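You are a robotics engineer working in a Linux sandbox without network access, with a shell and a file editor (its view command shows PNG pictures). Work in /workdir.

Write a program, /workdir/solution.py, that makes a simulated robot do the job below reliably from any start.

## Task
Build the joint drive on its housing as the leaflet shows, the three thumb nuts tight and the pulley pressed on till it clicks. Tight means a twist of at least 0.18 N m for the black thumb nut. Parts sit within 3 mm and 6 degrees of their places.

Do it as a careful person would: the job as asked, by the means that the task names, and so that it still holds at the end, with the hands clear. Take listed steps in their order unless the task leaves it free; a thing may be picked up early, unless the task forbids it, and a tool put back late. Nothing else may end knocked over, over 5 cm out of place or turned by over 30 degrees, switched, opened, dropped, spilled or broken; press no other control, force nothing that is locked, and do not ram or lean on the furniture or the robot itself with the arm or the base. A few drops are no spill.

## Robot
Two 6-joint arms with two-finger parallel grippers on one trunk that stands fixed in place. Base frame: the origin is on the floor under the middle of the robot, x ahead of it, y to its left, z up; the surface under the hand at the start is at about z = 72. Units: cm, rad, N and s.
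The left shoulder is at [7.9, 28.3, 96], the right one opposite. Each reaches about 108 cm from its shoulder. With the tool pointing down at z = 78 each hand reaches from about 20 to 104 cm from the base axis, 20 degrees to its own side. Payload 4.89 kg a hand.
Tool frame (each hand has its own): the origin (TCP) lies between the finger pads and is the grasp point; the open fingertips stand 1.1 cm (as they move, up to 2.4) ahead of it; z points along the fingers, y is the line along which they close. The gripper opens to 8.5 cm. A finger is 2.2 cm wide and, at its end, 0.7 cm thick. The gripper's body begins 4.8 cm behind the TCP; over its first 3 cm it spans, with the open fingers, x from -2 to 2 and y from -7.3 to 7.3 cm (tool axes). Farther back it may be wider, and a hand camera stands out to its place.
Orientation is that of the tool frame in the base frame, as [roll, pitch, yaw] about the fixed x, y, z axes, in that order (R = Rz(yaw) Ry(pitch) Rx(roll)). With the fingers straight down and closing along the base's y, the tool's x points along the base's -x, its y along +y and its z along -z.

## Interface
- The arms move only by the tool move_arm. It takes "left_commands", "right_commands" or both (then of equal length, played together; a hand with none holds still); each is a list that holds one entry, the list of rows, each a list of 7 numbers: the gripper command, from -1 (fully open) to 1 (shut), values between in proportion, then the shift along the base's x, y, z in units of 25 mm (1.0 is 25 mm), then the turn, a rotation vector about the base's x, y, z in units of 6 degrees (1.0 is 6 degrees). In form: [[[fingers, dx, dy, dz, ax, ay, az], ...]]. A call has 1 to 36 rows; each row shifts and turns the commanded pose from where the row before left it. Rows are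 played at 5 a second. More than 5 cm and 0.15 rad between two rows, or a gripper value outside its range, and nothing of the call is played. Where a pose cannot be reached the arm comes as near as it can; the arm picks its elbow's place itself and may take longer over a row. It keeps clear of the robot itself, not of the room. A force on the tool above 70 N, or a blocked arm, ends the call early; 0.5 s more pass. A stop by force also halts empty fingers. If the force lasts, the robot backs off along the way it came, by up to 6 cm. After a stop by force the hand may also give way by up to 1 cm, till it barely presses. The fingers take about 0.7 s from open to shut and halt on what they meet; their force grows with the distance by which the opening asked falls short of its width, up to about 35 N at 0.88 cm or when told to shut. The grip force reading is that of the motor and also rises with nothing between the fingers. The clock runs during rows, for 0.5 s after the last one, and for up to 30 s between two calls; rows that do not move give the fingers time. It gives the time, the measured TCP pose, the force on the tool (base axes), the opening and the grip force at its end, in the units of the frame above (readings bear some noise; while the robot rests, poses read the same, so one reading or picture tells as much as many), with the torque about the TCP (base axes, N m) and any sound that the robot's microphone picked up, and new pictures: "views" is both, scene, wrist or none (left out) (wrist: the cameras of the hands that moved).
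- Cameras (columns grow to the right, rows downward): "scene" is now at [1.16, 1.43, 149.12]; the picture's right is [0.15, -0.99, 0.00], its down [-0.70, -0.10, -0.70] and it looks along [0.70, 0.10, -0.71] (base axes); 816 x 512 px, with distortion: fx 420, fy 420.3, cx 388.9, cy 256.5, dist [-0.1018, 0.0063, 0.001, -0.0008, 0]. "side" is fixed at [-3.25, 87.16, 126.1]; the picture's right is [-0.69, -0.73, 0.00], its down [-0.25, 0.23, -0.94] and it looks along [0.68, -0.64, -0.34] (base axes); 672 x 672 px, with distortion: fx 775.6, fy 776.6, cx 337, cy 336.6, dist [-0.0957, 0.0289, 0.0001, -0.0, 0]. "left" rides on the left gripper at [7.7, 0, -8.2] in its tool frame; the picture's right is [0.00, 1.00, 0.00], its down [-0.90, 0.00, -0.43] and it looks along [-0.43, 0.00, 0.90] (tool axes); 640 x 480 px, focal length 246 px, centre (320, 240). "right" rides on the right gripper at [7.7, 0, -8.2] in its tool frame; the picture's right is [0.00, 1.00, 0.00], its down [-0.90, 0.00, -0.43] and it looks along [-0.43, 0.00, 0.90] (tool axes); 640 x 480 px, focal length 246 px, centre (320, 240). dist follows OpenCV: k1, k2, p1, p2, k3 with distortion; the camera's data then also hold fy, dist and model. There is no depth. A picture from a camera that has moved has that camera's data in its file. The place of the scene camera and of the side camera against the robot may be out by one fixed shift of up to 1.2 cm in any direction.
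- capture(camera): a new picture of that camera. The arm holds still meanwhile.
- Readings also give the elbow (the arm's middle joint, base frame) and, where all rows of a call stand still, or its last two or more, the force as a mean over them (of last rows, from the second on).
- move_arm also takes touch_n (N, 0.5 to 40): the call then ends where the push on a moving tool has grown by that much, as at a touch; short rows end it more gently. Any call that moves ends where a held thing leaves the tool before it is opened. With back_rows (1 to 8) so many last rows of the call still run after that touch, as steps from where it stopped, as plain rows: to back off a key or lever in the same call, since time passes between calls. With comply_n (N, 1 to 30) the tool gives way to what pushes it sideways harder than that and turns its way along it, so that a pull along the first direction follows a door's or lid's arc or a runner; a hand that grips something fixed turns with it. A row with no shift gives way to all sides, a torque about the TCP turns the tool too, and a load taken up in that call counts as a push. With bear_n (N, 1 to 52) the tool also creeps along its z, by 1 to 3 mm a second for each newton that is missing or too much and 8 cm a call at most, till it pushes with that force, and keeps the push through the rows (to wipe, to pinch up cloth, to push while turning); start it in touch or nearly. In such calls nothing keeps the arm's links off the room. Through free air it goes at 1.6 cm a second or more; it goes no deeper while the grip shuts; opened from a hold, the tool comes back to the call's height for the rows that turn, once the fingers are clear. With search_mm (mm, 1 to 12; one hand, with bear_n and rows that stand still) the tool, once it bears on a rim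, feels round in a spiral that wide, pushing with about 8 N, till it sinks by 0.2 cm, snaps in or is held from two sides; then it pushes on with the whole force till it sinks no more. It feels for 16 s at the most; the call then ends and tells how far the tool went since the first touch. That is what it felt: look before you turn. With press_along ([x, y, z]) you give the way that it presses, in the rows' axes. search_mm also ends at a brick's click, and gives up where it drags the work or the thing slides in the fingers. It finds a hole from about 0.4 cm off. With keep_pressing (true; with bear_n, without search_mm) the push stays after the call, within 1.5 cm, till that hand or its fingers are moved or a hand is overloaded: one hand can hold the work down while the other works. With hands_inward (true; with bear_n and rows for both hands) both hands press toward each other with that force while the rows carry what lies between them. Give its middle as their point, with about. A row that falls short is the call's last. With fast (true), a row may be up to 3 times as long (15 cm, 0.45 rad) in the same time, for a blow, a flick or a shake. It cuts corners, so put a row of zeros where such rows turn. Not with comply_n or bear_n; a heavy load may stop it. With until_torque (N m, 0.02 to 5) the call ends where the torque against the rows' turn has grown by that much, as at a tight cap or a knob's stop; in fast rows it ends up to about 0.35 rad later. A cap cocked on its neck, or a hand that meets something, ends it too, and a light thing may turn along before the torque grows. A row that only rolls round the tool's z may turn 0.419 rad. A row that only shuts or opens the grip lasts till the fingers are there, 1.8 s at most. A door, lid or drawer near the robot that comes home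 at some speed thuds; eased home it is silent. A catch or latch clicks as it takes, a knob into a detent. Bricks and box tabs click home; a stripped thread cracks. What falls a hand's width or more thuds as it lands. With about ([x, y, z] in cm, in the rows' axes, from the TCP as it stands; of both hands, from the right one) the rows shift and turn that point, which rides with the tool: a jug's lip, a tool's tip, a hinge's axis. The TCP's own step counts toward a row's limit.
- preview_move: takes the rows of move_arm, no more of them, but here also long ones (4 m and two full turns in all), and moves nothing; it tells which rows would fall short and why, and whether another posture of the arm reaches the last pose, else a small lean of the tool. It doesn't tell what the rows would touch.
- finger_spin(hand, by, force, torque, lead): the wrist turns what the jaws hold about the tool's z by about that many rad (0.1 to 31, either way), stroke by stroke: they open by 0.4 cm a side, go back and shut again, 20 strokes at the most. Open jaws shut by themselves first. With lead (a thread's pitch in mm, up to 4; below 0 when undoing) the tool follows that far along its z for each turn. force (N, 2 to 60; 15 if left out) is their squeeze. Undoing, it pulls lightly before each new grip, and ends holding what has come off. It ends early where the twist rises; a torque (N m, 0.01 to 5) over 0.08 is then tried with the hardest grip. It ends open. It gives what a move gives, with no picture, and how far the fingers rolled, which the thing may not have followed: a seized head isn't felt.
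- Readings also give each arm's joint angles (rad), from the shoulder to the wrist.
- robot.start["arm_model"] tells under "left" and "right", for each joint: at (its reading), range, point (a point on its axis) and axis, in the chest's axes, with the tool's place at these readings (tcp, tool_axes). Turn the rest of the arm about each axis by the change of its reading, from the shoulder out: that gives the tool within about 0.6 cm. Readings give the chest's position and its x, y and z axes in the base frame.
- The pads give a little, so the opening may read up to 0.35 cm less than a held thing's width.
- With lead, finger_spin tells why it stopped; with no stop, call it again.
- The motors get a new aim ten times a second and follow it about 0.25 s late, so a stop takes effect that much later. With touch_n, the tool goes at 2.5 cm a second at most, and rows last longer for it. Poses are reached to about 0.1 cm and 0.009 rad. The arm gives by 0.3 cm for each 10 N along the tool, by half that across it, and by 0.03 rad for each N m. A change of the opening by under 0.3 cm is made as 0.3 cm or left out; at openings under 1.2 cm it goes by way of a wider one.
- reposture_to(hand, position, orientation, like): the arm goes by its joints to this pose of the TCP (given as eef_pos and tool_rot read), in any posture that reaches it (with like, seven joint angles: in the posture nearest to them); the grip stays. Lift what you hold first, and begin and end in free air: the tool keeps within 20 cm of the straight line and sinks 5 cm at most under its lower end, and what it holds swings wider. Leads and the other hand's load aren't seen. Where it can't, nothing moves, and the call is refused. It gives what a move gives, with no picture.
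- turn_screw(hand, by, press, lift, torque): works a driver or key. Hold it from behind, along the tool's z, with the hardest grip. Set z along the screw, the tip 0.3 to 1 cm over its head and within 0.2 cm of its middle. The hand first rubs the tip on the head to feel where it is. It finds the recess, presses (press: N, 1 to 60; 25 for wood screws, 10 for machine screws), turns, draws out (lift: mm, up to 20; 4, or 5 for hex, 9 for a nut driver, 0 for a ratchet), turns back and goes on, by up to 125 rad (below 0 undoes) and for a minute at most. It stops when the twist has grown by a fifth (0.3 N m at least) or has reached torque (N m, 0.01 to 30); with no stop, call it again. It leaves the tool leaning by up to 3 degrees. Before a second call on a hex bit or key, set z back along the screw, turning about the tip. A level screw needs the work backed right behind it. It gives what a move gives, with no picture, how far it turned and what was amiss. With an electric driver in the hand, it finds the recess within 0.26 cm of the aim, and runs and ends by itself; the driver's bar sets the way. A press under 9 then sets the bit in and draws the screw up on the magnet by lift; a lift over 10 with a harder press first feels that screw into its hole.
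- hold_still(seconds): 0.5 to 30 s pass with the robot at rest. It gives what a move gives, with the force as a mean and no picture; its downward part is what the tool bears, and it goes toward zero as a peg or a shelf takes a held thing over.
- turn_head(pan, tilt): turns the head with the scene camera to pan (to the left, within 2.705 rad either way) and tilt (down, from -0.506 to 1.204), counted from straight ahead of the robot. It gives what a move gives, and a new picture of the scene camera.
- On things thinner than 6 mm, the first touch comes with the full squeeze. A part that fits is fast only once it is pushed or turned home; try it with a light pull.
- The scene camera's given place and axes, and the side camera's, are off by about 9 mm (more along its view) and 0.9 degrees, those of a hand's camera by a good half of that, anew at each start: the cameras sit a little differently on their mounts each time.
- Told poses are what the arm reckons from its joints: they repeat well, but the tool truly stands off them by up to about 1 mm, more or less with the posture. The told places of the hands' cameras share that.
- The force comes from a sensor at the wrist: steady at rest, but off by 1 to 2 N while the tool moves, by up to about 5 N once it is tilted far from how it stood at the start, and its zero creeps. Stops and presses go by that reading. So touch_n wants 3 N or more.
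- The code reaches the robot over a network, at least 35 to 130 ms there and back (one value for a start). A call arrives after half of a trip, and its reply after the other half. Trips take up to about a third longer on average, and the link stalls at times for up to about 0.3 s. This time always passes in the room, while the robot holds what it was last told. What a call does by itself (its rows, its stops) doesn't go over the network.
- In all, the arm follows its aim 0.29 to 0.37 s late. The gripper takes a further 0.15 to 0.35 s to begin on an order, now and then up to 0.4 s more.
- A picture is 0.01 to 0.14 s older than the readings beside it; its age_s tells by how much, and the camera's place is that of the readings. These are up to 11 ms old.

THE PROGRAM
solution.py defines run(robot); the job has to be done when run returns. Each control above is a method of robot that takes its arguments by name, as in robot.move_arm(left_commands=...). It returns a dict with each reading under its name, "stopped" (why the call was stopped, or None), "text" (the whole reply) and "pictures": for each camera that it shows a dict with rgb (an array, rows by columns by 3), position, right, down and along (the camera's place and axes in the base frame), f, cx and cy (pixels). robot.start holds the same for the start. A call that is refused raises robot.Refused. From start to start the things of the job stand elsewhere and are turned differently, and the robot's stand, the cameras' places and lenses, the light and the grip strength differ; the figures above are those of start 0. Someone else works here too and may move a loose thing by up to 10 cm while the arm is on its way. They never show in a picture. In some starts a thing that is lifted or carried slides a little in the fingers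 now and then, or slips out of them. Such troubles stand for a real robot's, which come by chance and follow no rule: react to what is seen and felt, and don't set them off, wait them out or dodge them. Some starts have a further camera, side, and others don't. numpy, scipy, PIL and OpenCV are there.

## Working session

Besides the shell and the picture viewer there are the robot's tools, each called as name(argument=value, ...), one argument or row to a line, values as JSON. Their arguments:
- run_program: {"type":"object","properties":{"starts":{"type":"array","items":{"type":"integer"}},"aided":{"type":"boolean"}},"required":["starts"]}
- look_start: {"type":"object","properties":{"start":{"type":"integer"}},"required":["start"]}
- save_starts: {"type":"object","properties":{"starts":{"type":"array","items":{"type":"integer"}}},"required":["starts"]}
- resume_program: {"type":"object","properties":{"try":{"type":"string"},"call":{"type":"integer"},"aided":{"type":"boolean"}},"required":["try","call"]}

Start 0 reads:
t: 0.0
left_eef_pos: [64.81, 36.77, 105.52]
left_tool_rot: [-3.141, 0.0, -3.142]
left_contact_force: [0.0, 0.0, 0.0]
left_ft_torque: [0.0, 0.0, 0.0]
left_opening: 8.52
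left_finger_force: 0.1
left_joint angles: [-0.14, 0.216, 0.0, 1.555, 1.77, 1.571, -0.14]
left_elbow: [15.1, 42.6, 137.47]
right_eef_pos: [59.04, -22.02, 109.38]
right_tool_rot: [3.142, 0.0, 3.142]
right_contact_force: [0.0, 0.0, 0.0]
right_ft_torque: [0.0, 0.0, 0.0]
right_opening: 8.52
right_finger_force: 0.0
right_joint angles: [0.122, 0.145, 0.0, 1.541, 1.686, 1.571, 0.122]
right_elbow: [12.0, -40.59, 138.1]
chest position: [-0.01, -0.01, 96.0]
chest axes: [[1.0, 0.0, 0.0], [0.0, 1.0, 0.0], [0.0, 0.0, 1.0]]
head pan, tilt: [0.147, 0.789]
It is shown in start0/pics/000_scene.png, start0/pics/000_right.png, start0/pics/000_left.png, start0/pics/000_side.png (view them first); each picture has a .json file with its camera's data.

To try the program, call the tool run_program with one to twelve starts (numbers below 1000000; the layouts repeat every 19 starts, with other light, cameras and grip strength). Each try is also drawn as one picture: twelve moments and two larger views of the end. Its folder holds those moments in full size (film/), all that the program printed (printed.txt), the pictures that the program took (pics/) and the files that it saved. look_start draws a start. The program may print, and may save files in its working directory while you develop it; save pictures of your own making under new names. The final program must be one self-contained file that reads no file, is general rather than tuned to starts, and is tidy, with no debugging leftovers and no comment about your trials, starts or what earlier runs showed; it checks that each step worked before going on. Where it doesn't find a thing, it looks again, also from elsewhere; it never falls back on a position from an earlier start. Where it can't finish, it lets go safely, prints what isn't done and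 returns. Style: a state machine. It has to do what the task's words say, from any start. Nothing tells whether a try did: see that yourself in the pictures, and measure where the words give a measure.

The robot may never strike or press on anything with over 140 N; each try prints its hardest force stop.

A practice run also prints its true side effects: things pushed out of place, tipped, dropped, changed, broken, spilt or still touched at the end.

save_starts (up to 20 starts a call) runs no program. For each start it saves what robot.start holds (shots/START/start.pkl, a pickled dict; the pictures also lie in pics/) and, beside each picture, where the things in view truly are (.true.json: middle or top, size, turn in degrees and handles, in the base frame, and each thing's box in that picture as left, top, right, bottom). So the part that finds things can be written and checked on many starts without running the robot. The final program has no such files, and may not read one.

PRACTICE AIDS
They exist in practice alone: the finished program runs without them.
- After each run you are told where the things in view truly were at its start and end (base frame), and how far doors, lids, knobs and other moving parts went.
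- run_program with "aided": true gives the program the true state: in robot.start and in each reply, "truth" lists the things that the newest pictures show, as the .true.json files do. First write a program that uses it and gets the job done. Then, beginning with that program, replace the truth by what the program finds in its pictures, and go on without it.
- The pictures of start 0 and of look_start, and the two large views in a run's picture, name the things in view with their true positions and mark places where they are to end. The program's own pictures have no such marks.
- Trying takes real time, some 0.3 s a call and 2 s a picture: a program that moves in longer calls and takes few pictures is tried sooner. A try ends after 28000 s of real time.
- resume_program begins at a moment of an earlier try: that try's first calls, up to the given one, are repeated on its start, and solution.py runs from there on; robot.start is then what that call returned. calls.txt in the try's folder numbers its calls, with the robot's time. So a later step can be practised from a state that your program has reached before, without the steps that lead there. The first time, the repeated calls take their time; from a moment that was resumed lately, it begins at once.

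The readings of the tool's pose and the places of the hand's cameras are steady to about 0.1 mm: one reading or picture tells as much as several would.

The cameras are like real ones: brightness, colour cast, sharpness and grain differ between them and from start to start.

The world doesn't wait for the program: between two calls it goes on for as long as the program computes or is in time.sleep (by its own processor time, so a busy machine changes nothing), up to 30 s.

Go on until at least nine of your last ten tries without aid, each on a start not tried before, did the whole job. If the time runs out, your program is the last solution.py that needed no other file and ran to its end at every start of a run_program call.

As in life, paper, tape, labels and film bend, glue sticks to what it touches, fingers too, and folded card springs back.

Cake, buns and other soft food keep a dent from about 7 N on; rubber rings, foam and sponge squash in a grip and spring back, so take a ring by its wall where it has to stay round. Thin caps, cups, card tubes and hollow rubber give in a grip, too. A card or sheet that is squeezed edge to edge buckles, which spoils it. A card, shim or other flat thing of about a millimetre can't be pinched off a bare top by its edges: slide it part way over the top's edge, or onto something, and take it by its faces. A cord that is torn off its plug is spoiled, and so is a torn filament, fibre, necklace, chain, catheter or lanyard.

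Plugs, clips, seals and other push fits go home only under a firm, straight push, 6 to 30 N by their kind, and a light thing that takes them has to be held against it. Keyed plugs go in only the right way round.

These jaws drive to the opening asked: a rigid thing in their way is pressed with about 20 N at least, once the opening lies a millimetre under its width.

```bash
cd /workdir; ls -laR . | head -50; for f in start0/pics/*.json; do echo $f; cat $f; echo; done; nproc; free -g; python3 -V
```

```text
.:
total 16
drwxr-xr-x  4 agent agent 4096 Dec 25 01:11 .
drwxr-xr-x 22 root  root  4096 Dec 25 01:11 ..
drwxr-xr-x  2 agent agent 4096 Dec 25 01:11 pics
drwxr-xr-x  3 agent agent 4096 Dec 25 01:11 start0

./pics:
total 8
drwxr-xr-x 2 agent agent 4096 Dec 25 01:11 .
drwxr-xr-x 4 agent agent 4096 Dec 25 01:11 ..

./start0:
total 12
drwxr-xr-x 3 agent agent 4096 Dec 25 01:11 .
drwxr-xr-x 4 agent agent 4096 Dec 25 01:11 ..
drwxr-xr-x 2 agent agent 4096 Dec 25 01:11 pics

./start0/pics:
total 2084
drwxr-xr-x 2 agent agent   4096 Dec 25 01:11 .
drwxr-xr-x 3 agent agent   4096 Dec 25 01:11 ..
-rw-r--r-- 1 agent agent    195 Jan  1  1970 000_left.json
-rw-r--r-- 1 agent agent 385428 Jan  1  1970 000_left.png
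-rw-r--r-- 1 agent agent    190 Jan  1  1970 000_right.json
-rw-r--r-- 1 agent agent 505834 Jan  1  1970 000_right.png
-rw-r--r-- 1 agent agent    272 Jan  1  1970 000_scene.json
-rw-r--r-- 1 agent agent 569022 Jan  1  1970 000_scene.png
-rw-r--r-- 1 agent agent    272 Jan  1  1970 000_side.json
-rw-r--r-- 1 agent agent 640435 Jan  1  1970 000_side.png
start0/pics/000_left.json
{"position": [57.15, 36.74, 113.71], "right": [0.0003, 1.0, -0.0002], "down": [0.9033, -0.0001, 0.4289], "along": [0.4289, -0.0003, -0.9033], "f": 245.9, "cx": 320.0, "cy": 240.0, "age_s": 0.084}
start0/pics/000_right.json
{"position": [51.33, -21.99, 117.62], "right": [-0.0004, 1.0, 0.0001], "down": [0.9028, 0.0003, 0.43], "along": [0.43, 0.0003, -0.9028], "f": 245.9, "cx": 320.0, "cy": 240.0, "age_s": 0.103}
start0/pics/000_scene.json
{"position": [1.16, 1.43, 149.12], "right": [0.1455, -0.9894, 0.0], "down": [-0.7019, -0.1032, -0.7047], "along": [0.6972, 0.1025, -0.7095], "f": 420.0, "cx": 388.9, "cy": 256.5, "fy": 420.3, "dist": [-0.1018, 0.0063, 0.001, -0.0008, 0], "model": "radial", "age_s": 0.096}
start0/pics/000_side.json
{"position": [-3.25, 87.16, 126.1], "right": [-0.6857, -0.7279, 0.0], "down": [-0.2487, 0.2343, -0.9398], "along": [0.6841, -0.6444, -0.3417], "f": 775.6, "cx": 337.0, "cy": 336.6, "fy": 776.6, "dist": [-0.0957, 0.0289, 0.0001, -0.0, 0], "model": "radial", "age_s": 0.104}
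2
               total        used        free      shared  buff/cache   available
Mem:               3           0           3           0           0           3
Swap:              0           0           0
Python 3.13.15
```

View /workdir/start0/pics/000_scene.png

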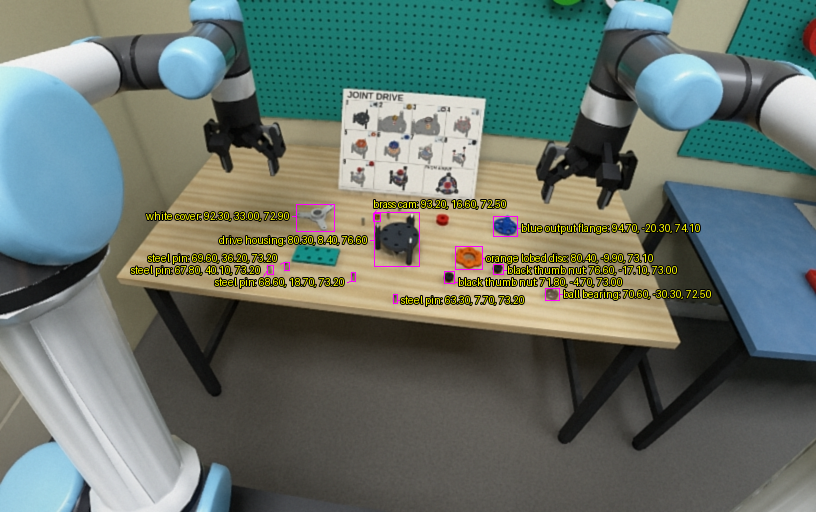

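View /workdir/start0/pics/000_right.png

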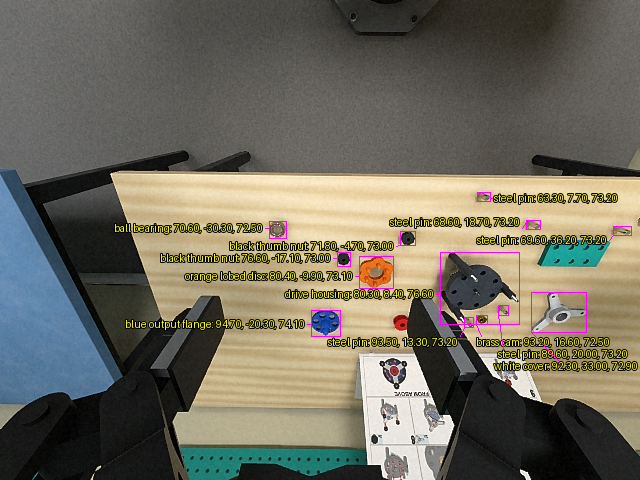

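View /workdir/start0/pics/000_left.png

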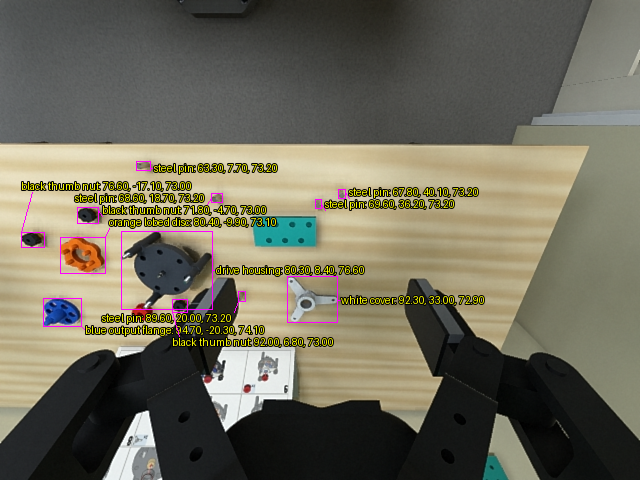

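View /workdir/start0/pics/000_side.png

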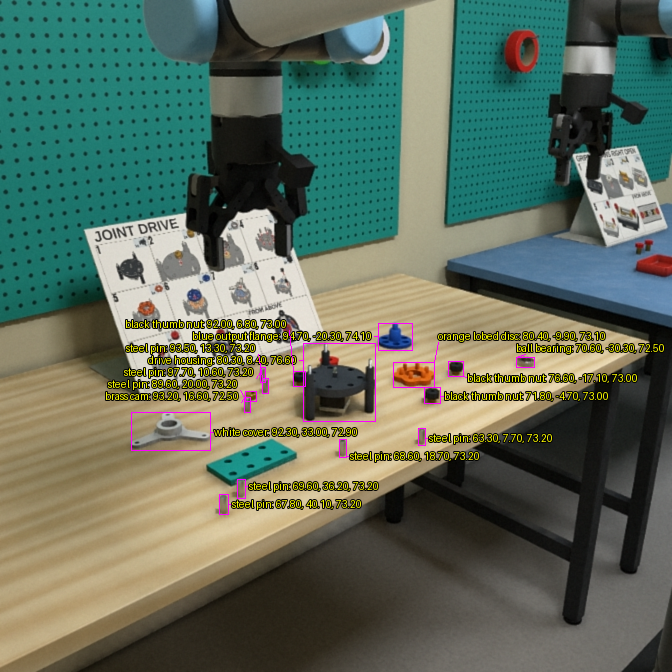

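save_starts(
  starts=[0,1,2,3,4,5,6,7,8,9,10,11,12,13,14,15,16,17,18],
)

```text
shots/0: start.pkl, pics/000_scene.true.json, pics/000_right.true.json, pics/000_left.true.json, pics/000_side.true.json
shots/1: start.pkl, pics/000_scene.true.json, pics/000_right.true.json, pics/000_left.true.json, pics/000_side.true.json
shots/2: start.pkl, pics/000_scene.true.json, pics/000_right.true.json, pics/000_left.true.json, pics/000_side.true.json
shots/3: start.pkl, pics/000_scene.true.json, pics/000_right.true.json, pics/000_left.true.json, pics/000_side.true.json
shots/4: start.pkl, pics/000_scene.true.json, pics/000_right.true.json, pics/000_left.true.json, pics/000_side.true.json
shots/5: start.pkl, pics/000_scene.true.json, pics/000_right.true.json, pics/000_left.true.json, pics/000_side.true.json
shots/6: start.pkl, pics/000_scene.true.json, pics/000_right.true.json, pics/000_left.true.json, pics/000_side.true.json
shots/7: start.pkl, pics/000_scene.true.json, pics/000_right.true.json, pics/000_left.true.json, pics/000_side.true.json
shots/8: start.pkl, pics/000_scene.true.json, pics/000_right.true.json, pics/000_left.true.json, pics/000_side.true.json
shots/9: start.pkl, pics/000_scene.true.json, pics/000_right.true.json, pics/000_left.true.json, pics/000_side.true.json
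shots/10: start.pkl, pics/000_scene.true.json, pics/000_right.true.json, pics/000_left.true.json, pics/000_side.true.json
shots/11: start.pkl, pics/000_scene.true.json, pics/000_right.true.json, pics/000_left.true.json, pics/000_side.true.json
shots/12: start.pkl, pics/000_scene.true.json, pics/000_right.true.json, pics/000_left.true.json, pics/000_side.true.json
shots/13: start.pkl, pics/000_scene.true.json, pics/000_right.true.json, pics/000_left.true.json, pics/000_side.true.json
shots/14: start.pkl, pics/000_scene.true.json, pics/000_right.true.json, pics/000_left.true.json, pics/000_side.true.json
shots/15: start.pkl, pics/000_scene.true.json, pics/000_right.true.json, pics/000_left.true.json, pics/000_side.true.json
shots/16: start.pkl, pics/000_scene.true.json, pics/000_right.true.json, pics/000_left.true.json, pics/000_side.true.json
shots/17: start.pkl, pics/000_scene.true.json, pics/000_right.true.json, pics/000_left.true.json, pics/000_side.true.json
shots/18: start.pkl, pics/000_scene.true.json, pics/000_right.true.json, pics/000_left.true.json, pics/000_side.true.json
```

```bash
cd /workdir; ls -R shots/0; cat shots/0/pics/000_scene.true.json; echo; python3 -c "
import pickle
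d=pickle.load(open('shots/0/start.pkl','rb'))
for k,v in d.items():
    if k=='pictures':
        for c,p in v.items(): print(c,{a:(b if a!='rgb' else b.shape) for a,b in p.items()})
    else: print(k,repr(v))
"
```

```text
shots/0:
pics
start.pkl

shots/0/pics:
000_left.json
000_left.png
000_left.true.json
000_right.json
000_right.png
000_right.true.json
000_scene.json
000_scene.png
000_scene.true.json
000_side.json
000_side.png
000_side.true.json
{"time_s": 0.0, "things": [{"name": "drive housing", "centre": [80.3, 8.4, 76.6], "size": [11.7, 11.7, 9.2], "yaw": 123.0, "tilt": 0, "foot_top_z": [72.0, 81.2], "box": [374, 212, 419, 266]}, {"name": "brass cam", "centre": [93.2, 16.6, 72.5], "size": [2.0, 2.0, 1.0], "yaw": 74.0, "tilt": 0, "foot_top_z": [72.0, 73.0], "box": [373, 213, 380, 221]}, {"name": "ball bearing", "centre": [70.6, -30.3, 72.5], "size": [3.2, 3.2, 1.0], "yaw": -66.0, "tilt": 0, "foot_top_z": [72.0, 73.0], "box": [545, 288, 559, 300]}, {"name": "orange lobed disc", "centre": [80.4, -9.9, 73.1], "size": [6.9, 7.5, 2.2], "yaw": 87.0, "tilt": 0, "foot_top_z": [72.0, 74.2], "box": [455, 246, 482, 269]}, {"name": "steel pin", "centre": [97.7, 10.6, 73.2], "size": [1.0, 1.0, 2.4], "yaw": 93.0, "tilt": 0, "foot_top_z": [72.0, 74.4]}, {"name": "steel pin", "centre": [68.6, 18.7, 73.2], "size": [1.0, 1.0, 2.4], "yaw": 86.0, "tilt": 0, "foot_top_z": [72.0, 74.4], "box": [351, 272, 355, 281]}, {"name": "steel pin", "centre": [63.3, 7.7, 73.2], "size": [1.0, 1.0, 2.4], "yaw": -54.0, "tilt": 0, "foot_top_z": [72.0, 74.4], "box": [393, 294, 397, 303]}, {"name": "steel pin", "centre": [69.6, 36.2, 73.2], "size": [1.0, 1.0, 2.4], "yaw": 62.0, "tilt": 0, "foot_top_z": [72.0, 74.4], "box": [284, 262, 289, 270]}, {"name": "steel pin", "centre": [67.8, 40.1, 73.2], "size":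 [1.0, 1.0, 2.4], "yaw": -109.0, "tilt": 0, "foot_top_z": [72.0, 74.4], "box": [267, 265, 273, 274]}, {"name": "steel pin", "centre": [89.6, 20.0, 73.2], "size": [1.0, 1.0, 2.4], "yaw": 152.0, "tilt": 0, "foot_top_z": [72.0, 74.4]}, {"name": "steel pin", "centre": [93.5, 13.3, 73.2], "size": [1.0, 1.0, 2.4], "yaw": 73.0, "tilt": 0, "foot_top_z": [72.0, 74.4]}, {"name": "blue output flange", "centre": [94.7, -20.3, 74.1], "size": [6.8, 6.7, 4.2], "yaw": 49.0, "tilt": 0, "foot_top_z": [72.0, 76.2], "box": [493, 216, 517, 236]}, {"name": "white cover", "centre": [92.3, 33.0, 72.9], "size": [11.6, 10.3, 1.8], "yaw": -118.0, "tilt": 0, "foot_top_z": [72.0, 73.7], "box": [296, 204, 334, 231]}, {"name": "black thumb nut", "centre": [92.0, 6.8, 73.0], "size": [2.6, 2.6, 2.0], "yaw": -7.0, "tilt": 0, "foot_top_z": [72.0, 74.0]}, {"name": "black thumb nut", "centre": [76.6, -17.1, 73.0], "size": [2.6, 2.6, 2.0], "yaw": 0.0, "tilt": 0, "foot_top_z": [72.0, 74.0], "box": [493, 264, 503, 274]}, {"name": "black thumb nut", "centre": [71.8, -4.7, 73.0], "size": [2.6, 2.6, 2.0], "yaw": -33.0, "tilt": 0, "foot_top_z": [72.0, 74.0], "box": [444, 271, 454, 283]}]}
stopped None
text 't: 0.0\nleft_eef_pos: [64.81, 36.77, 105.52]\nleft_tool_rot: [-3.141, 0.0, -3.142]\nleft_contact_force: [0.0, 0.0, 0.0]\nleft_ft_torque: [0.0, 0.0, 0.0]\nleft_opening: 8.52\nleft_finger_force: 0.1\nleft_joint angles: [-0.14, 0.216, 0.0, 1.555, 1.77, 1.571, -0.14]\nleft_elbow: [15.1, 42.6, 137.47]\nright_eef_pos: [59.04, -22.02, 109.38]\nright_tool_rot: [3.142, 0.0, 3.142]\nright_contact_force: [0.0, 0.0, 0.0]\nright_ft_torque: [0.0, 0.0, 0.0]\nright_opening: 8.52\nright_finger_force: 0.0\nright_joint angles: [0.122, 0.145, 0.0, 1.541, 1.686, 1.571, 0.122]\nright_elbow: [12.0, -40.59, 138.1]\nchest position: [-0.01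, -0.01, 96.0]\nchest axes: [[1.0, 0.0, 0.0], [0.0, 1.0, 0.0], [0.0, 0.0, 1.0]]\nhead pan, tilt: [0.147, 0.789]'
t 0.0
left_eef_pos [64.81, 36.77, 105.52]
left_tool_rot [-3.141, 0.0, -3.142]
left_contact_force [0.0, 0.0, 0.0]
left_ft_torque [0.0, 0.0, 0.0]
left_opening 8.52
left_finger_force 0.1
left_joint angles [-0.14, 0.216, 0.0, 1.555, 1.77, 1.571, -0.14]
left_elbow [15.1, 42.6, 137.47]
right_eef_pos [59.04, -22.02, 109.38]
right_tool_rot [3.142, 0.0, 3.142]
right_contact_force [0.0, 0.0, 0.0]
right_ft_torque [0.0, 0.0, 0.0]
right_opening 8.52
right_finger_force 0.0
right_joint angles [0.122, 0.145, 0.0, 1.541, 1.686, 1.571, 0.122]
right_elbow [12.0, -40.59, 138.1]
chest position [-0.01, -0.01, 96.0]
chest axes [[1.0, 0.0, 0.0], [0.0, 1.0, 0.0], [0.0, 0.0, 1.0]]
head pan, tilt [0.147, 0.789]
scene {'position': array([  1.16,   1.43, 149.12]), 'right': array([ 0.1455, -0.9894,  0.    ]), 'down': array([-0.7019, -0.1032, -0.7047]), 'along': array([ 0.6972,  0.1025, -0.7095]), 'f': 420.0, 'cx': 388.9, 'cy': 256.5, 'fy': 420.3, 'dist': array([-0.1018,  0.0063,  0.001 , -0.0008,  0.    ]), 'model': 'radial', 'age_s': 0.096, 'rgb': (512, 816, 3)}
right {'position': array([ 51.33, -21.99, 117.62]), 'right': array([-4.e-04,  1.e+00,  1.e-04]), 'down': array([9.028e-01, 3.000e-04, 4.300e-01]), 'along': array([ 4.300e-01,  3.000e-04, -9.028e-01]), 'f': 245.9, 'cx': 320.0, 'cy': 240.0, 'age_s': 0.103, 'rgb': (480, 640, 3)}
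left {'position': array([ 57.15,  36.74, 113.71]), 'right': array([ 3.e-04,  1.e+00, -2.e-04]), 'down': array([ 9.033e-01, -1.000e-04,  4.289e-01]), 'along': array([ 4.289e-01, -3.000e-04, -9.033e-01]), 'f': 245.9, 'cx': 320.0, 'cy': 240.0, 'age_s': 0.084, 'rgb': (480, 640, 3)}
side {'position': array([ -3.25,  87.16, 126.1 ]), 'right': array([-0.6857, -0.7279,  0.    ]), 'down': array([-0.2487,  0.2343, -0.9398]), 'along': array([ 0.6841, -0.6444, -0.3417]), 'f': 775.6, 'cx': 337.0, 'cy': 336.6, 'fy': 776.6, 'dist': array([-0.0957,  0.0289,  0.0001, -0.    ,  0.    ]), 'model': 'radial', 'age_s': 0.104, 'rgb': (672, 672, 3)}
arm_model {'left': {'at': [-0.14032, 0.21607, 0.0, 1.55456, 1.76994, 1.57097, -0.14032], 'range': [[-2.96706, 2.96706], [-1.65806, 1.95477], [0.0, 0.0], [0.03491, 2.86234], [-1.15192, 4.76475], [-2.96706, 2.96706], [-3.05433, 3.05433]], 'point': [[6.0, 42.0, 0.0], [7.93, 28.34, 0.0], [7.93, 28.34, 0.0], [15.12, 42.58, 41.51], [53.16, 47.95, 33.73], [54.94, 35.38, 33.73], [64.83, 36.77, 23.73]], 'axis': [[0.0, 0.0, -1.0], [-0.1398, 0.9902, 0.0], [0.0, 0.0, 0.0], [-0.1398, 0.9902, 0.0], [0.1398, -0.9902, 0.0], [0.9902, 0.1398, -0.0007], [0.0007, 0.0, 1.0]], 'slides': [False, False, False, False, False, False, False], 'tcp': [64.82, 36.77, 9.52], 'tool_axes': [[-1.0, 0.0002, 0.0007], [0.0002, 1.0, 0.0], [-0.0007, 0.0, -1.0]]}, 'right': {'at': [0.12182, 0.14434, 0.0, 1.5406, 1.68529, 1.57062, 0.12147], 'range': [[-2.96706, 2.96706], [-1.65806, 1.95477], [0.0, 0.0], [0.03491, 2.86234], [-1.15192, 4.76475], [-2.96706, 2.96706], [-3.05433, 3.05433]], 'point': [[6.0, -42.0, 0.0], [4.32, -28.3, 0.0], [4.32, -28.3, 0.0], [11.99, -40.56, 42.06], [50.64, -35.83, 37.59], [49.1, -23.22, 37.59], [59.03, -22.01, 27.59]], 'axis': [[0.0, 0.0, 1.0], [-0.1215, 0.9926,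 0.0], [0.0, 0.0, 0.0], [-0.1215, 0.9926, 0.0], [0.1215, -0.9926, 0.0], [-0.9926, -0.1215, -0.0002], [0.0002, 0.0001, -1.0]], 'slides': [False, False, False, False, False, False, False], 'tcp': [59.03, -22.0, 13.39], 'tool_axes': [[-1.0, -0.0003, -0.0002], [-0.0003, 1.0, 0.0001], [0.0002, 0.0001, -1.0]]}}
```

```bash
cd /workdir; python3 -c "
import pickle,json,glob
for s in range(19):
    d=pickle.load(open(f'shots/{s}/start.pkl','rb'))
    print('=====',s, d['left_eef_pos'], d['right_eef_pos'], d['chest position'], d['head pan, tilt'], [k for k in ('scene','side','left','right') if k in d], d['scene']['rgb'].shape, d['scene']['f'], d['left']['f'],d['left']['rgb'].shape)
    th={}
    for f in glob.glob(f'shots/{s}/pics/*.true.json'):
        for t in json.load(open(f))['things']:
            th[(t['name'],tuple(t['centre']))]=t
    for k,t in sorted(th.items()):
        print('  ',t['name'],t['centre'],t['size'],t['yaw'],t['tilt'],t['foot_top_z'], {a:b for a,b in t.items() if a not in ('name','centre','size','yaw','tilt','foot_top_z','box')} or '')
" | head -150
```

```text
Traceback (most recent call last):
  File "<string>", line 5, in <module>
    print('=====',s, d['left_eef_pos'], d['right_eef_pos'], d['chest position'], d['head pan, tilt'], [k for k in ('scene','side','left','right') if k in d], d['scene']['rgb'].shape, d['scene']['f'], d['left']['f'],d['left']['rgb'].shape)
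                                                                                                                                                              ~^^^^^^^^^
KeyError: 'scene'
```

```bash
cd /workdir; mkdir -p my; python3 -c "
import pickle,numpy as np
from PIL import Image
ims=[]
for s in range(19):
    d=pickle.load(open(f'shots/{s}/start.pkl','rb'))
    ims.append(Image.fromarray(d['scene']['rgb']))
for k in range(0,19,6):
    W=Image.new('RGB',(816*2,512*3))
    for i,im in enumerate(ims[k:k+6]): W.paste(im,((i%2)*816,(i//2)*512))
    W.save(f'my/scenes{k}.png')
"
```

```text
Traceback (most recent call last):
  File "<string>", line 7, in <module>
    ims.append(Image.fromarray(d['scene']['rgb']))
                               ~^^^^^^^^^
KeyError: 'scene'
```

```bash
cd /workdir; python3 -c "
import pickle,json,glob
for s in range(19):
    d=pickle.load(open(f'shots/{s}/start.pkl','rb'))
    P=d['pictures']
    print('=====',s, d['left_eef_pos'], d['right_eef_pos'], d['chest position'], d['head pan, tilt'], list(P), P['scene']['rgb'].shape, P['scene']['f'], P['left']['f'],P['left']['rgb'].shape)
    th={}
    for f in glob.glob(f'shots/{s}/pics/*.true.json'):
        for t in json.load(open(f))['things']:
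            th[(t['name'],tuple(t['centre']))]=t
    by={}
    for k,t in sorted(th.items()):
        by.setdefault(t['name'],[]).append(t)
    for n,ts in by.items():
        print('  ',n,ts[0]['size'],ts[0]['foot_top_z'],[ (t['centre'][0],t['centre'][1],int(t['yaw']),t['tilt']) for t in ts])
" 
```

```text
===== 0 [64.81, 36.77, 105.52] [59.04, -22.02, 109.38] [-0.01, -0.01, 96.0] [0.147, 0.789] ['scene', 'right', 'left', 'side'] (512, 816, 3) 420.0 245.9 (480, 640, 3)
   ball bearing [3.2, 3.2, 1.0] [72.0, 73.0] [(70.6, -30.3, -66, 0)]
   black thumb nut [2.6, 2.6, 2.0] [72.0, 74.0] [(71.8, -4.7, -33, 0), (76.6, -17.1, 0, 0), (92.0, 6.8, -7, 0)]
   blue output flange [6.8, 6.7, 4.2] [72.0, 76.2] [(94.7, -20.3, 49, 0)]
   brass cam [2.0, 2.0, 1.0] [72.0, 73.0] [(93.2, 16.6, 74, 0)]
   drive housing [11.7, 11.7, 9.2] [72.0, 81.2] [(80.3, 8.4, 123, 0)]
   orange lobed disc [6.9, 7.5, 2.2] [72.0, 74.2] [(80.4, -9.9, 87, 0)]
   steel pin [1.0, 1.0, 2.4] [72.0, 74.4] [(63.3, 7.7, -54, 0), (67.8, 40.1, -109, 0), (68.6, 18.7, 86, 0), (69.6, 36.2, 62, 0), (89.6, 20.0, 152, 0), (93.5, 13.3, 73, 0), (97.7, 10.6, 93, 0)]
   white cover [11.6, 10.3, 1.8] [72.0, 73.7] [(92.3, 33.0, -118, 0)]
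===== 1 [52.85, 18.73, 103.15] [64.93, -28.4, 103.55] [0.02, -0.01, 96.01] [-0.052, 0.813] ['scene', 'right', 'left', 'side'] (512, 816, 3) 426.5 245.9 (480, 640, 3)
   ball bearing [3.2, 3.2, 1.0] [72.0, 73.0] [(86.8, -26.1, -133, 0)]
   black thumb nut [2.6, 2.6, 2.0] [72.0, 74.0] [(55.2, -30.7, -104, 0), (59.3, -44.1, 80, 0), (88.9, -20.1, -12, 0)]
   blue output flange [6.8, 6.7, 4.2] [72.0, 76.2] [(63.6, -37.2, 178, 0)]
   brass cam [2.0, 2.0, 1.0] [72.0, 73.0] [(83.3, -34.8, -82, 0)]
   drive housing [11.7, 11.7, 9.2] [72.0, 81.2] [(76.9, -1.6, 38, 0)]
   orange lobed disc [6.9, 7.5, 2.2] [72.0, 74.2] [(68.1, -24.7, -106, 0)]
   steel pin [1.0, 1.0, 2.4] [72.0, 74.4] [(57.3, -14.4, 21, 0), (64.6, -7.1, 102, 0), (71.9, -17.9, -143, 0), (72.2, 20.2, 92, 0), (73.5, -12.4, -82, 0), (88.7, -7.8, 138, 0), (90.4, 5.1, 107, 0)]
   white cover [11.6, 10.3, 1.8] [72.0, 73.7] [(84.5, 21.8, 29, 0)]
===== 2 [56.19, 21.06, 102.11] [66.8, -28.24, 107.57] [-0.0, -0.01, 95.99] [-0.044, 0.801] ['scene', 'right', 'left', 'side'] (512, 816, 3) 482.5 245.9 (480, 640, 3)
   ball bearing [3.2, 3.2, 1.0] [72.0, 73.0] [(64.8, 4.4, -78, 0)]
   black thumb nut [2.6, 2.6, 2.0] [72.0, 74.0] [(59.4, -20.4, -24, 0), (69.9, -21.6, 142, 0), (84.6, -21.4, 118, 0)]
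   blue output flange [6.8, 6.7, 4.2] [72.0, 76.2] [(90.1, -30.4, 60, 0)]
   brass cam [2.0, 2.0, 1.0] [72.0, 73.0] [(68.1, -38.0, -112, 0)]
   drive housing [11.7, 11.7, 9.2] [72.0, 81.2] [(74.6, -10.5, 94, 0)]
   orange lobed disc [6.9, 7.5, 2.2] [72.0, 74.2] [(89.6, 3.6, -44, 0)]
   steel pin [1.0, 1.0, 2.4] [72.0, 74.4] [(58.3, -3.0, 135, 0), (71.6, 30.3, -126, 0), (74.8, 11.1, 127, 0), (76.5, 7.6, -86, 0), (76.8, 33.1, 7, 0), (79.9, 3.9, -27, 0), (82.1, 8.1, -136, 0)]
   white cover [11.6, 10.3, 1.8] [72.0, 73.7] [(84.6, 24.9, 85, 0)]
===== 3 [53.14, 17.76, 107.09] [52.09, -20.78, 102.96] [0.01, -0.01, 96.0] [-0.072, 0.777] ['scene', 'right', 'left', 'side'] (512, 816, 3) 421.9 245.9 (480, 640, 3)
   ball bearing [3.2, 3.2, 1.0] [72.0, 73.0] [(90.5, -21.1, -32, 0)]
   black thumb nut [2.6, 2.6, 2.0] [72.0, 74.0] [(70.3, -19.0, 123, 0), (92.2, -2.1, 34, 0), (96.6, -19.2, 69, 0)]
   blue output flange [6.8, 6.7, 4.2] [72.0, 76.2] [(105.3, -37.5, -59, 0)]
   brass cam [2.0, 2.0, 1.0] [72.0, 73.0] [(99.5, -24.9, 46, 0)]
   drive housing [11.7, 11.7, 9.2] [72.0, 81.2] [(70.1, -7.2, 85, 0)]
   orange lobed disc [6.9, 7.5, 2.2] [72.0, 74.2] [(80.4, -27.5, 158, 0)]
   steel pin [1.0, 1.0, 2.4] [72.0, 74.4] [(64.4, 15.9, 75, 0), (64.5, 22.0, -23, 0), (71.1, 5.3, -144, 0), (81.3, 5.3, -64, 0), (81.5, 25.3, -160, 0), (88.4, -6.7, -133, 0), (93.2, 29.5, -156, 0)]
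   white cover [11.6, 10.3, 1.8] [72.0, 73.7] [(92.7, 15.8, -22, 0)]
===== 4 [59.19, 36.24, 101.94] [55.28, -9.1, 109.18] [0.01, 0.0, 96.0] [0.117, 0.771] ['scene', 'right', 'left', 'side'] (512, 816, 3) 460.2 245.9 (480, 640, 3)
   ball bearing [3.2, 3.2, 1.0] [72.0, 73.0] [(68.5, 23.8, -5, 0)]
   black thumb nut [2.6, 2.6, 2.0] [72.0, 74.0] [(84.0, 17.9, -79, 0), (91.5, 21.9, -146, 0), (97.1, -5.7, -7, 0)]
   blue output flange [6.8, 6.7, 4.2] [72.0, 76.2] [(77.9, -9.5, 20, 0)]
   brass cam [2.0, 2.0, 1.0] [72.0, 73.0] [(78.5, 15.5, -52, 0)]
   drive housing [11.7, 11.7, 9.2] [72.0, 81.2] [(81.7, 5.5, -88, 0)]
   orange lobed disc [6.9, 7.5, 2.2] [72.0, 74.2] [(94.0, -17.9, 141, 0)]
   steel pin [1.0, 1.0, 2.4] [72.0, 74.4] [(63.7, 5.9, -4, 0), (65.8, 31.0, -33, 0), (66.5, 19.3, 93, 0), (70.3, 16.1, 164, 0), (73.9, 16.6, 64, 0), (74.1, 19.4, -71, 0), (96.8, 25.0, 118, 0)]
   white cover [11.6, 10.3, 1.8] [72.0, 73.7] [(86.3, 45.8, 2, 0)]
===== 5 [52.9, 34.3, 106.88] [54.05, -14.69, 106.57] [-0.01, 0.01, 96.01] [0.066, 0.812] ['scene', 'right', 'left', 'side'] (512, 816, 3) 428.8 245.9 (480, 640, 3)
   ball bearing [3.2, 3.2, 1.0] [72.0, 73.0] [(81.3, -2.2, 94, 0)]
   black thumb nut [2.6, 2.6, 2.0] [72.0, 74.0] [(64.5, -3.3, -82, 0), (73.7, -32.8, -26, 0), (89.2, 6.3, 83, 0)]
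   blue output flange [6.8, 6.7, 4.2] [72.0, 76.2] [(84.9, -19.0, 47, 0)]
   brass cam [2.0, 2.0, 1.0] [72.0, 73.0] [(54.3, -18.4, 40, 0)]
   drive housing [11.7, 11.7, 9.2] [72.0, 81.2] [(74.9, 10.0, -90, 0)]
   orange lobed disc [6.9, 7.5, 2.2] [72.0, 74.2] [(90.3, 17.0, 114, 0)]
   steel pin [1.0, 1.0, 2.4] [72.0, 74.4] [(65.3, 15.8, 172, 0), (67.8, 43.7, 86, 0), (70.0, 18.6, 36, 0), (73.6, 26.3, -117, 0), (76.2, 0.0, -139, 0), (79.0, 26.5, 71, 0), (87.8, 25.1, 92, 0)]
   white cover [11.6, 10.3, 1.8] [72.0, 73.7] [(80.5, 36.4, -74, 0)]
===== 6 [61.64, 16.75, 107.7] [56.64, -24.69, 105.01] [0.01, -0.0, 95.98] [-0.073, 0.775] ['scene', 'right', 'left', 'side'] (512, 816, 3) 486.3 245.9 (480, 640, 3)
   ball bearing [3.2, 3.2, 1.0] [72.0, 73.0] [(65.5, 4.8, 22, 0)]
   black thumb nut [2.6, 2.6, 2.0] [72.0, 74.0] [(68.2, -18.5, -4, 0), (70.9, -27.0, 92, 0), (77.6, -40.9, -114, 0)]
   blue output flange [6.8, 6.7, 4.2] [72.0, 76.2] [(67.2, -36.2, 174, 0)]
   brass cam [2.0, 2.0, 1.0] [72.0, 73.0] [(80.9, 10.8, -95, 0)]
   drive housing [11.7, 11.7, 9.2] [72.0, 81.2] [(82.6, -15.3, -45, 0)]
   orange lobed disc [6.9, 7.5, 2.2] [72.0, 74.2] [(94.0, -34.1, -117, 0)]
   steel pin [1.0, 1.0, 2.4] [72.0, 74.4] [(61.0, -4.2, -16, 0), (61.9, 21.4, -146, 0), (74.2, 33.9, 138, 0), (74.3, 8.1, 72, 0), (76.8, 5.0, -121, 0), (82.7, 5.2, 147, 0), (87.3, 11.2, 61, 0)]
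   white cover [11.6, 10.3, 1.8] [72.0, 73.7] [(84.3, 26.7, 127, 0)]
===== 7 [54.68, 34.22, 103.68] [56.14, -23.07, 104.46] [0.02, -0.01, 96.0] [0.044, 0.712] ['scene', 'right', 'left', 'side'] (512, 816, 3) 447.9 245.9 (480, 640, 3)
   ball bearing [3.2, 3.2, 1.0] [72.0, 73.0] [(67.7, -15.3, -14, 0)]
   black thumb nut [2.6, 2.6, 2.0] [72.0, 74.0] [(86.4, 4.0, 4, 0), (90.6, 18.6, -179, 0), (95.6, -16.2, 143, 0)]
   blue output flange [6.8, 6.7, 4.2] [72.0, 76.2] [(62.3, 0.8, 70, 0)]
   brass cam [2.0, 2.0, 1.0] [72.0, 73.0] [(65.5, -9.7, -137, 0)]
   drive housing [11.7, 11.7, 9.2] [72.0, 81.2] [(76.7, 4.3, -84, 0)]
   orange lobed disc [6.9, 7.5, 2.2] [72.0, 74.2] [(87.5, -29.5, -134, 0)]
   steel pin [1.0, 1.0, 2.4] [72.0, 74.4] [(61.7, 20.7, 140, 0), (61.8, -13.3, 38, 0), (64.0, 12.3, 147, 0), (70.5, 14.2, 145, 0), (73.8, 14.4, -170, 0), (75.1, -12.3, 35, 0), (75.2, 42.7, -69, 0)]
   white cover [11.6, 10.3, 1.8] [72.0, 73.7] [(84.3, 31.8, 167, 0)]
===== 8 [50.02, 25.3, 103.1] [68.35, -28.7, 102.33] [0.02, -0.02, 95.98] [-0.014, 0.752] ['scene', 'right', 'left', 'side'] (512, 816, 3) 432.2 245.9 (480, 640, 3)
   ball bearing [3.2, 3.2, 1.0] [72.0, 73.0] [(80.8, 7.2, 51, 0)]
   black thumb nut [2.6, 2.6, 2.0] [72.0, 74.0] [(75.2, -2.5, 80, 0), (84.3, 14.1, 148, 0), (88.1, -3.5, 96, 0)]
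   blue output flange [6.8, 6.7, 4.2] [72.0, 76.2] [(96.2, -24.0, -42, 0)]
   brass cam [2.0, 2.0, 1.0] [72.0, 73.0] [(76.4, -37.1, 65, 0)]
   drive housing [11.7, 11.7, 9.2] [72.0, 81.2] [(94.1, 7.2, -94, 0)]
   orange lobed disc [6.9, 7.5, 2.2] [72.0, 74.2] [(89.6, -12.5, -88, 0)]
   steel pin [1.0, 1.0, 2.4] [72.0, 74.4] [(74.5, 17.5, 149, 0), (78.3, 14.0, 42, 0), (81.8, 30.4, -76, 0), (84.8, 19.0, -19, 0), (89.7, 17.4, 37, 0), (94.0, 31.7, 46, 0), (94.9, 21.0, -78, 0)]
   white cover [11.6, 10.3, 1.8] [72.0, 73.7] [(69.1, 8.0, 111, 0)]
===== 9 [68.13, 32.92, 103.34] [52.13, -20.57, 100.54] [-0.02, -0.01, 96.01] [-0.009, 0.792] ['scene', 'right', 'left', 'side'] (512, 816, 3) 414.4 245.9 (480, 640, 3)
   ball bearing [3.2, 3.2, 1.0] [72.0, 73.0] [(82.6, -23.6, 144, 0)]
   black thumb nut [2.6, 2.6, 2.0] [72.0, 74.0] [(63.0, -16.7, 41, 0), (74.1, -24.5, -63, 0), (80.8, -5.2, -176, 0)]
   blue output flange [6.8, 6.7, 4.2] [72.0, 76.2] [(77.4, -14.9, -88, 0)]
   brass cam [2.0, 2.0, 1.0] [72.0, 73.0] [(68.8, -5.6, -166, 0)]
   drive housing [11.7, 11.7, 9.2] [72.0, 81.2] [(76.1, 7.8, -46, 0)]
   orange lobed disc [6.9, 7.5, 2.2] [72.0, 74.2] [(93.9, -5.4, -128, 0)]
   steel pin [1.0, 1.0, 2.4] [72.0, 74.4] [(59.4, 21.6, 120, 0), (59.8, 5.3, 62, 0), (62.1, 12.8, 57, 0), (64.6, 6.1, 157, 0), (72.9, 21.0, 56, 0), (88.2, 11.5, -20, 0), (98.0, 4.6, 81, 0)]
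   white cover [11.6, 10.3, 1.8] [72.0, 73.7] [(87.6, 25.1, 97, 0)]
===== 10 [53.55, 16.45, 99.4] [54.76, -30.04, 102.97] [-0.02, 0.02, 96.0] [-0.229, 0.805] ['scene', 'right', 'left', 'side'] (512, 816, 3) 470.7 245.9 (480, 640, 3)
   ball bearing [3.2, 3.2, 1.0] [72.0, 73.0] [(97.1, -46.2, -49, 0)]
   black thumb nut [2.6, 2.6, 2.0] [72.0, 74.0] [(81.7, -23.3, -112, 0), (82.3, -18.4, 164, 0), (91.1, -15.1, 125, 0)]
   blue output flange [6.8, 6.7, 4.2] [72.0, 76.2] [(68.7, -36.4, -20, 0)]
   brass cam [2.0, 2.0, 1.0] [72.0, 73.0] [(90.6, -22.2, -102, 0)]
   drive housing [11.7, 11.7, 9.2] [72.0, 81.2] [(64.9, -6.1, 31, 0)]
   orange lobed disc [6.9, 7.5, 2.2] [72.0, 74.2] [(98.5, -31.7, 170, 0)]
   steel pin [1.0, 1.0, 2.4] [72.0, 74.4] [(68.8, -16.8, -27, 0), (73.1, 22.5, -133, 0), (75.7, 1.0, 110, 0), (77.0, -7.8, -160, 0), (85.9, 4.4, 58, 0), (86.2, -5.8, -63, 0), (95.3, -7.1, -75, 0)]
   white cover [11.6, 10.3, 1.8] [72.0, 73.7] [(88.0, 19.6, -163, 0)]
===== 11 [62.83, 50.22, 103.67] [55.47, -8.07, 104.54] [-0.02, -0.01, 96.02] [0.091, 0.834] ['scene', 'right', 'left', 'side'] (512, 816, 3) 431.9 245.9 (480, 640, 3)
   ball bearing [3.2, 3.2, 1.0] [72.0, 73.0] [(83.6, 0.9, -115, 0)]
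   black thumb nut [2.6, 2.6, 2.0] [72.0, 74.0] [(76.4, -4.5, -16, 0), (82.0, 12.6, -120, 0), (83.0, -5.3, -171, 0)]
   blue output flange [6.8, 6.7, 4.2] [72.0, 76.2] [(60.4, -27.8, 169, 0)]
   brass cam [2.0, 2.0, 1.0] [72.0, 73.0] [(85.8, 20.8, -74, 0)]
   drive housing [11.7, 11.7, 9.2] [72.0, 81.2] [(71.5, 16.8, 0, 0)]
   orange lobed disc [6.9, 7.5, 2.2] [72.0, 74.2] [(62.4, 1.0, 38, 0)]
   steel pin [1.0, 1.0, 2.4] [72.0, 74.4] [(53.5, 28.7, -118, 0), (58.6, 24.7, 20, 0), (60.3, 12.6, -86, 0), (68.7, 43.2, 1, 0), (70.3, 29.7, 136, 0), (80.7, 8.0, 96, 0), (82.6, 42.0, 97, 0)]
   white cover [11.6, 10.3, 1.8] [72.0, 73.7] [(80.0, 31.6, -65, 0)]
===== 12 [66.74, 29.09, 107.67] [58.82, -26.22, 108.14] [-0.0, -0.01, 95.99] [0.024, 0.801] ['scene', 'right', 'left', 'side'] (512, 816, 3) 482.9 245.9 (480, 640, 3)
   ball bearing [3.2, 3.2, 1.0] [72.0, 73.0] [(67.1, -14.3, 24, 0)]
   black thumb nut [2.6, 2.6, 2.0] [72.0, 74.0] [(59.4, -11.5, -110, 0), (64.6, -6.0, -17, 0), (90.2, -10.8, 124, 0)]
   blue output flange [6.8, 6.7, 4.2] [72.0, 76.2] [(81.8, -18.7, -169, 0)]
   brass cam [2.0, 2.0, 1.0] [72.0, 73.0] [(66.6, 4.1, 13, 0)]
   drive housing [11.7, 11.7, 9.2] [72.0, 81.2] [(82.3, 5.3, -167, 0)]
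   orange lobed disc [6.9, 7.5, 2.2] [72.0, 74.2] [(91.9, -19.0, -159, 0)]
   steel pin [1.0, 1.0, 2.4] [72.0, 74.4] [(61.3, 18.4, -93, 0), (64.0, 21.9, -128, 0), (70.7, 36.4, 49, 0), (71.0, 5.0, -170, 0), (72.7, 15.1, -76, 0), (80.6, 16.0, -23, 0), (81.7, -9.5, -4, 0)]
   white cover [11.6, 10.3, 1.8] [72.0, 73.7] [(85.7, 31.4, -109, 0)]
===== 13 [61.07, 37.57, 108.53] [54.27, -13.97, 109.12] [-0.01, -0.01, 96.0] [-0.136, 0.646] ['scene', 'right', 'left', 'side'] (512, 816, 3) 506.8 245.9 (480, 640, 3)
   ball bearing [3.2, 3.2, 1.0] [72.0, 73.0] [(87.4, -5.1, -83, 0)]
   black thumb nut [2.6, 2.6, 2.0] [72.0, 74.0] [(65.5, -27.3, -120, 0), (71.9, -27.9, 75, 0), (75.8, 18.0, -72, 0)]
   blue output flange [6.8, 6.7, 4.2] [72.0, 76.2] [(88.2, -21.2, -22, 0)]
   brass cam [2.0, 2.0, 1.0] [72.0, 73.0] [(66.6, 23.5, 148, 0)]
   drive housing [11.7, 11.7, 9.2] [72.0, 81.2] [(77.9, 7.6, -96, 0)]
   orange lobed disc [6.9, 7.5, 2.2] [72.0, 74.2] [(77.6, -5.3, 31, 0)]
   steel pin [1.0, 1.0, 2.4] [72.0, 74.4] [(60.5, 8.5, -19, 0), (62.6, 20.0, -58, 0), (64.8, 12.3, -89, 0), (65.7, 38.8, -29, 0), (68.4, 18.8, 9, 0), (87.0, 9.1, 59, 0), (91.0, 37.9, 25, 0)]
   white cover [11.6, 10.3, 1.8] [72.0, 73.7] [(87.4, 25.4, 117, 0)]
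===== 14 [51.25, 22.67, 106.5] [54.11, -26.76, 103.06] [0.01, 0.0, 96.0] [-0.119, 0.784] ['scene', 'right', 'left', 'side'] (512, 816, 3) 432.2 245.9 (480, 640, 3)
   ball bearing [3.2, 3.2, 1.0] [72.0, 73.0] [(71.8, -24.6, 110, 0)]
   black thumb nut [2.6, 2.6, 2.0] [72.0, 74.0] [(66.4, -24.7, -139, 0), (68.1, -5.6, -36, 0), (79.1, -13.0, -39, 0)]
   blue output flange [6.8, 6.7, 4.2] [72.0, 76.2] [(87.3, -33.5, 157, 0)]
   brass cam [2.0, 2.0, 1.0] [72.0, 73.0] [(92.8, -24.7, 169, 0)]
   drive housing [11.7, 11.7, 9.2] [72.0, 81.2] [(82.4, -1.2, 90, 0)]
   orange lobed disc [6.9, 7.5, 2.2] [72.0, 74.2] [(97.8, -15.5, 84, 0)]
   steel pin [1.0, 1.0, 2.4] [72.0, 74.4] [(63.9, 12.7, 6, 0), (66.1, 8.7, -63, 0), (70.5, 8.8, 63, 0), (72.0, 0.1, -152, 0), (74.2, -8.7, 82, 0), (82.6, 36.2, -91, 0), (86.8, -14.7, 90, 0)]
   white cover [11.6, 10.3, 1.8] [72.0, 73.7] [(90.7, 15.2, -167, 0)]
===== 15 [60.48, 15.9, 102.07] [51.66, -21.77, 106.81] [0.0, -0.0, 96.0] [-0.183, 0.829] ['scene', 'right', 'left', 'side'] (512, 816, 3) 441.0 245.9 (480, 640, 3)
   ball bearing [3.2, 3.2, 1.0] [72.0, 73.0] [(86.8, -22.8, -177, 0)]
   black thumb nut [2.6, 2.6, 2.0] [72.0, 74.0] [(70.1, -17.1, -125, 0), (85.9, -17.4, 73, 0), (88.8, -0.5, 165, 0)]
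   blue output flange [6.8, 6.7, 4.2] [72.0, 76.2] [(75.2, -35.6, -25, 0)]
   brass cam [2.0, 2.0, 1.0] [72.0, 73.0] [(58.9, 7.5, -49, 0)]
   drive housing [11.7, 11.7, 9.2] [72.0, 81.2] [(73.6, -4.7, -65, 0)]
   orange lobed disc [6.9, 7.5, 2.2] [72.0, 74.2] [(55.8, -31.5, -178, 0)]
   steel pin [1.0, 1.0, 2.4] [72.0, 74.4] [(59.4, 12.7, 174, 0), (59.8, -1.0, -78, 0), (64.4, 10.0, -3, 0), (70.0, 6.8, -177, 0), (84.5, 3.0, 60, 0), (84.7, -1.5, -172, 0), (88.3, -6.2, 25, 0)]
   white cover [11.6, 10.3, 1.8] [72.0, 73.7] [(79.7, 19.0, -110, 0)]
===== 16 [68.0, 26.02, 101.5] [60.85, -29.39, 98.9] [-0.02, -0.02, 95.99] [-0.016, 0.808] ['scene', 'right', 'left', 'side'] (512, 816, 3) 421.7 245.9 (480, 640, 3)
   ball bearing [3.2, 3.2, 1.0] [72.0, 73.0] [(67.2, 3.2, 162, 0)]
   black thumb nut [2.6, 2.6, 2.0] [72.0, 74.0] [(62.0, -13.3, -42, 0), (84.4, -34.7, -169, 0), (84.4, -14.6, -19, 0)]
   blue output flange [6.8, 6.7, 4.2] [72.0, 76.2] [(74.1, -38.2, -59, 0)]
   brass cam [2.0, 2.0, 1.0] [72.0, 73.0] [(72.1, -16.9, -180, 0)]
   drive housing [11.7, 11.7, 9.2] [72.0, 81.2] [(80.8, -1.4, 63, 0)]
   orange lobed disc [6.9, 7.5, 2.2] [72.0, 74.2] [(81.5, -25.8, -157, 0)]
   red pulley [3.6, 3.6, 1.6] [72.0, 73.6] [(65.1, -28.9, -149, 0)]
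   steel pin [1.0, 1.0, 2.4] [72.0, 74.4] [(59.8, 6.7, 52, 0), (66.0, -1.6, 59, 0), (70.7, -4.9, 77, 0), (72.5, 9.7, -135, 0), (78.4, 18.5, 4, 0), (79.3, -15.2, -152, 0)]
   white cover [11.6, 10.3, 1.8] [72.0, 73.7] [(91.1, 23.2, -94, 0)]
===== 17 [65.94, 42.25, 100.14] [60.64, -22.05, 102.5] [0.01, -0.0, 96.02] [-0.045, 0.81] ['scene', 'right', 'left', 'side'] (512, 816, 3) 428.9 245.9 (480, 640, 3)
   ball bearing [3.2, 3.2, 1.0] [72.0, 73.0] [(91.7, -5.5, 179, 0)]
   black thumb nut [2.6, 2.6, 2.0] [72.0, 74.0] [(66.7, -5.9, 79, 0), (84.5, 18.8, -55, 0), (91.4, 14.6, 166, 0)]
   blue output flange [6.8, 6.7, 4.2] [72.0, 76.2] [(82.2, -6.7, 4, 0)]
   brass cam [2.0, 2.0, 1.0] [72.0, 73.0] [(89.5, -13.9, 92, 0)]
   drive housing [11.7, 11.7, 9.2] [72.0, 81.2] [(77.1, 5.8, -15, 0)]
   orange lobed disc [6.9, 7.5, 2.2] [72.0, 74.2] [(89.2, -29.0, 178, 0)]
   steel pin [1.0, 1.0, 2.4] [72.0, 74.4] [(59.9, 11.6, -107, 0), (62.4, 16.9, -37, 0), (62.8, 26.9, 3, 0), (63.9, 31.2, -131, 0), (66.6, 19.0, 12, 0), (78.5, 16.4, -86, 0), (79.7, 25.2, 117, 0)]
   white cover [11.6, 10.3, 1.8] [72.0, 73.7] [(88.2, 31.9, 94, 0)]
===== 18 [66.14, 26.39, 100.36] [63.33, -22.04, 100.47] [-0.02, 0.01, 96.0] [0.129, 0.805] ['scene', 'right', 'left', 'side'] (512, 816, 3) 414.2 245.9 (480, 640, 3)
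   ball bearing [3.2, 3.2, 1.0] [72.0, 73.0] [(95.7, -9.3, 53, 0)]
   black thumb nut [2.6, 2.6, 2.0] [72.0, 74.0] [(60.1, -11.6, 73, 0), (76.3, -25.5, -123, 0), (94.8, -25.3, -96, 0)]
   blue output flange [6.8, 6.7, 4.2] [72.0, 76.2] [(85.8, -21.3, -74, 0)]
   brass cam [2.0, 2.0, 1.0] [72.0, 73.0] [(63.5, 8.8, 162, 0)]
   drive housing [11.7, 11.7, 9.2] [72.0, 81.2] [(79.9, 5.0, -90, 0)]
   orange lobed disc [6.9, 7.5, 2.2] [72.0, 74.2] [(81.3, -9.4, 40, 0)]
   steel pin [1.0, 1.0, 2.4] [72.0, 74.4] [(62.5, 2.4, -17, 0), (63.2, 17.1, -34, 0), (69.3, 10.9, -156, 0), (70.7, 35.4, -164, 0), (77.7, 21.5, -61, 0), (79.7, 13.6, -104, 0), (90.2, 2.0, 87, 0)]
   white cover [11.6, 10.3, 1.8] [72.0, 73.7] [(87.8, 27.6, 44, 0)]
```

```bash
cd /workdir; mkdir -p my; python3 -c "
import pickle,numpy as np
from PIL import Image
ims=[]
for s in range(19):
    d=pickle.load(open(f'shots/{s}/start.pkl','rb'))
    ims.append(Image.fromarray(d['pictures']['scene']['rgb']))
for k in range(0,19,6):
    W=Image.new('RGB',(816*2,512*3))
    for i,im in enumerate(ims[k:k+6]): W.paste(im,((i%2)*816,(i//2)*512))
    W.save(f'my/scenes{k}.png')
"
```

```text
(no output)
```

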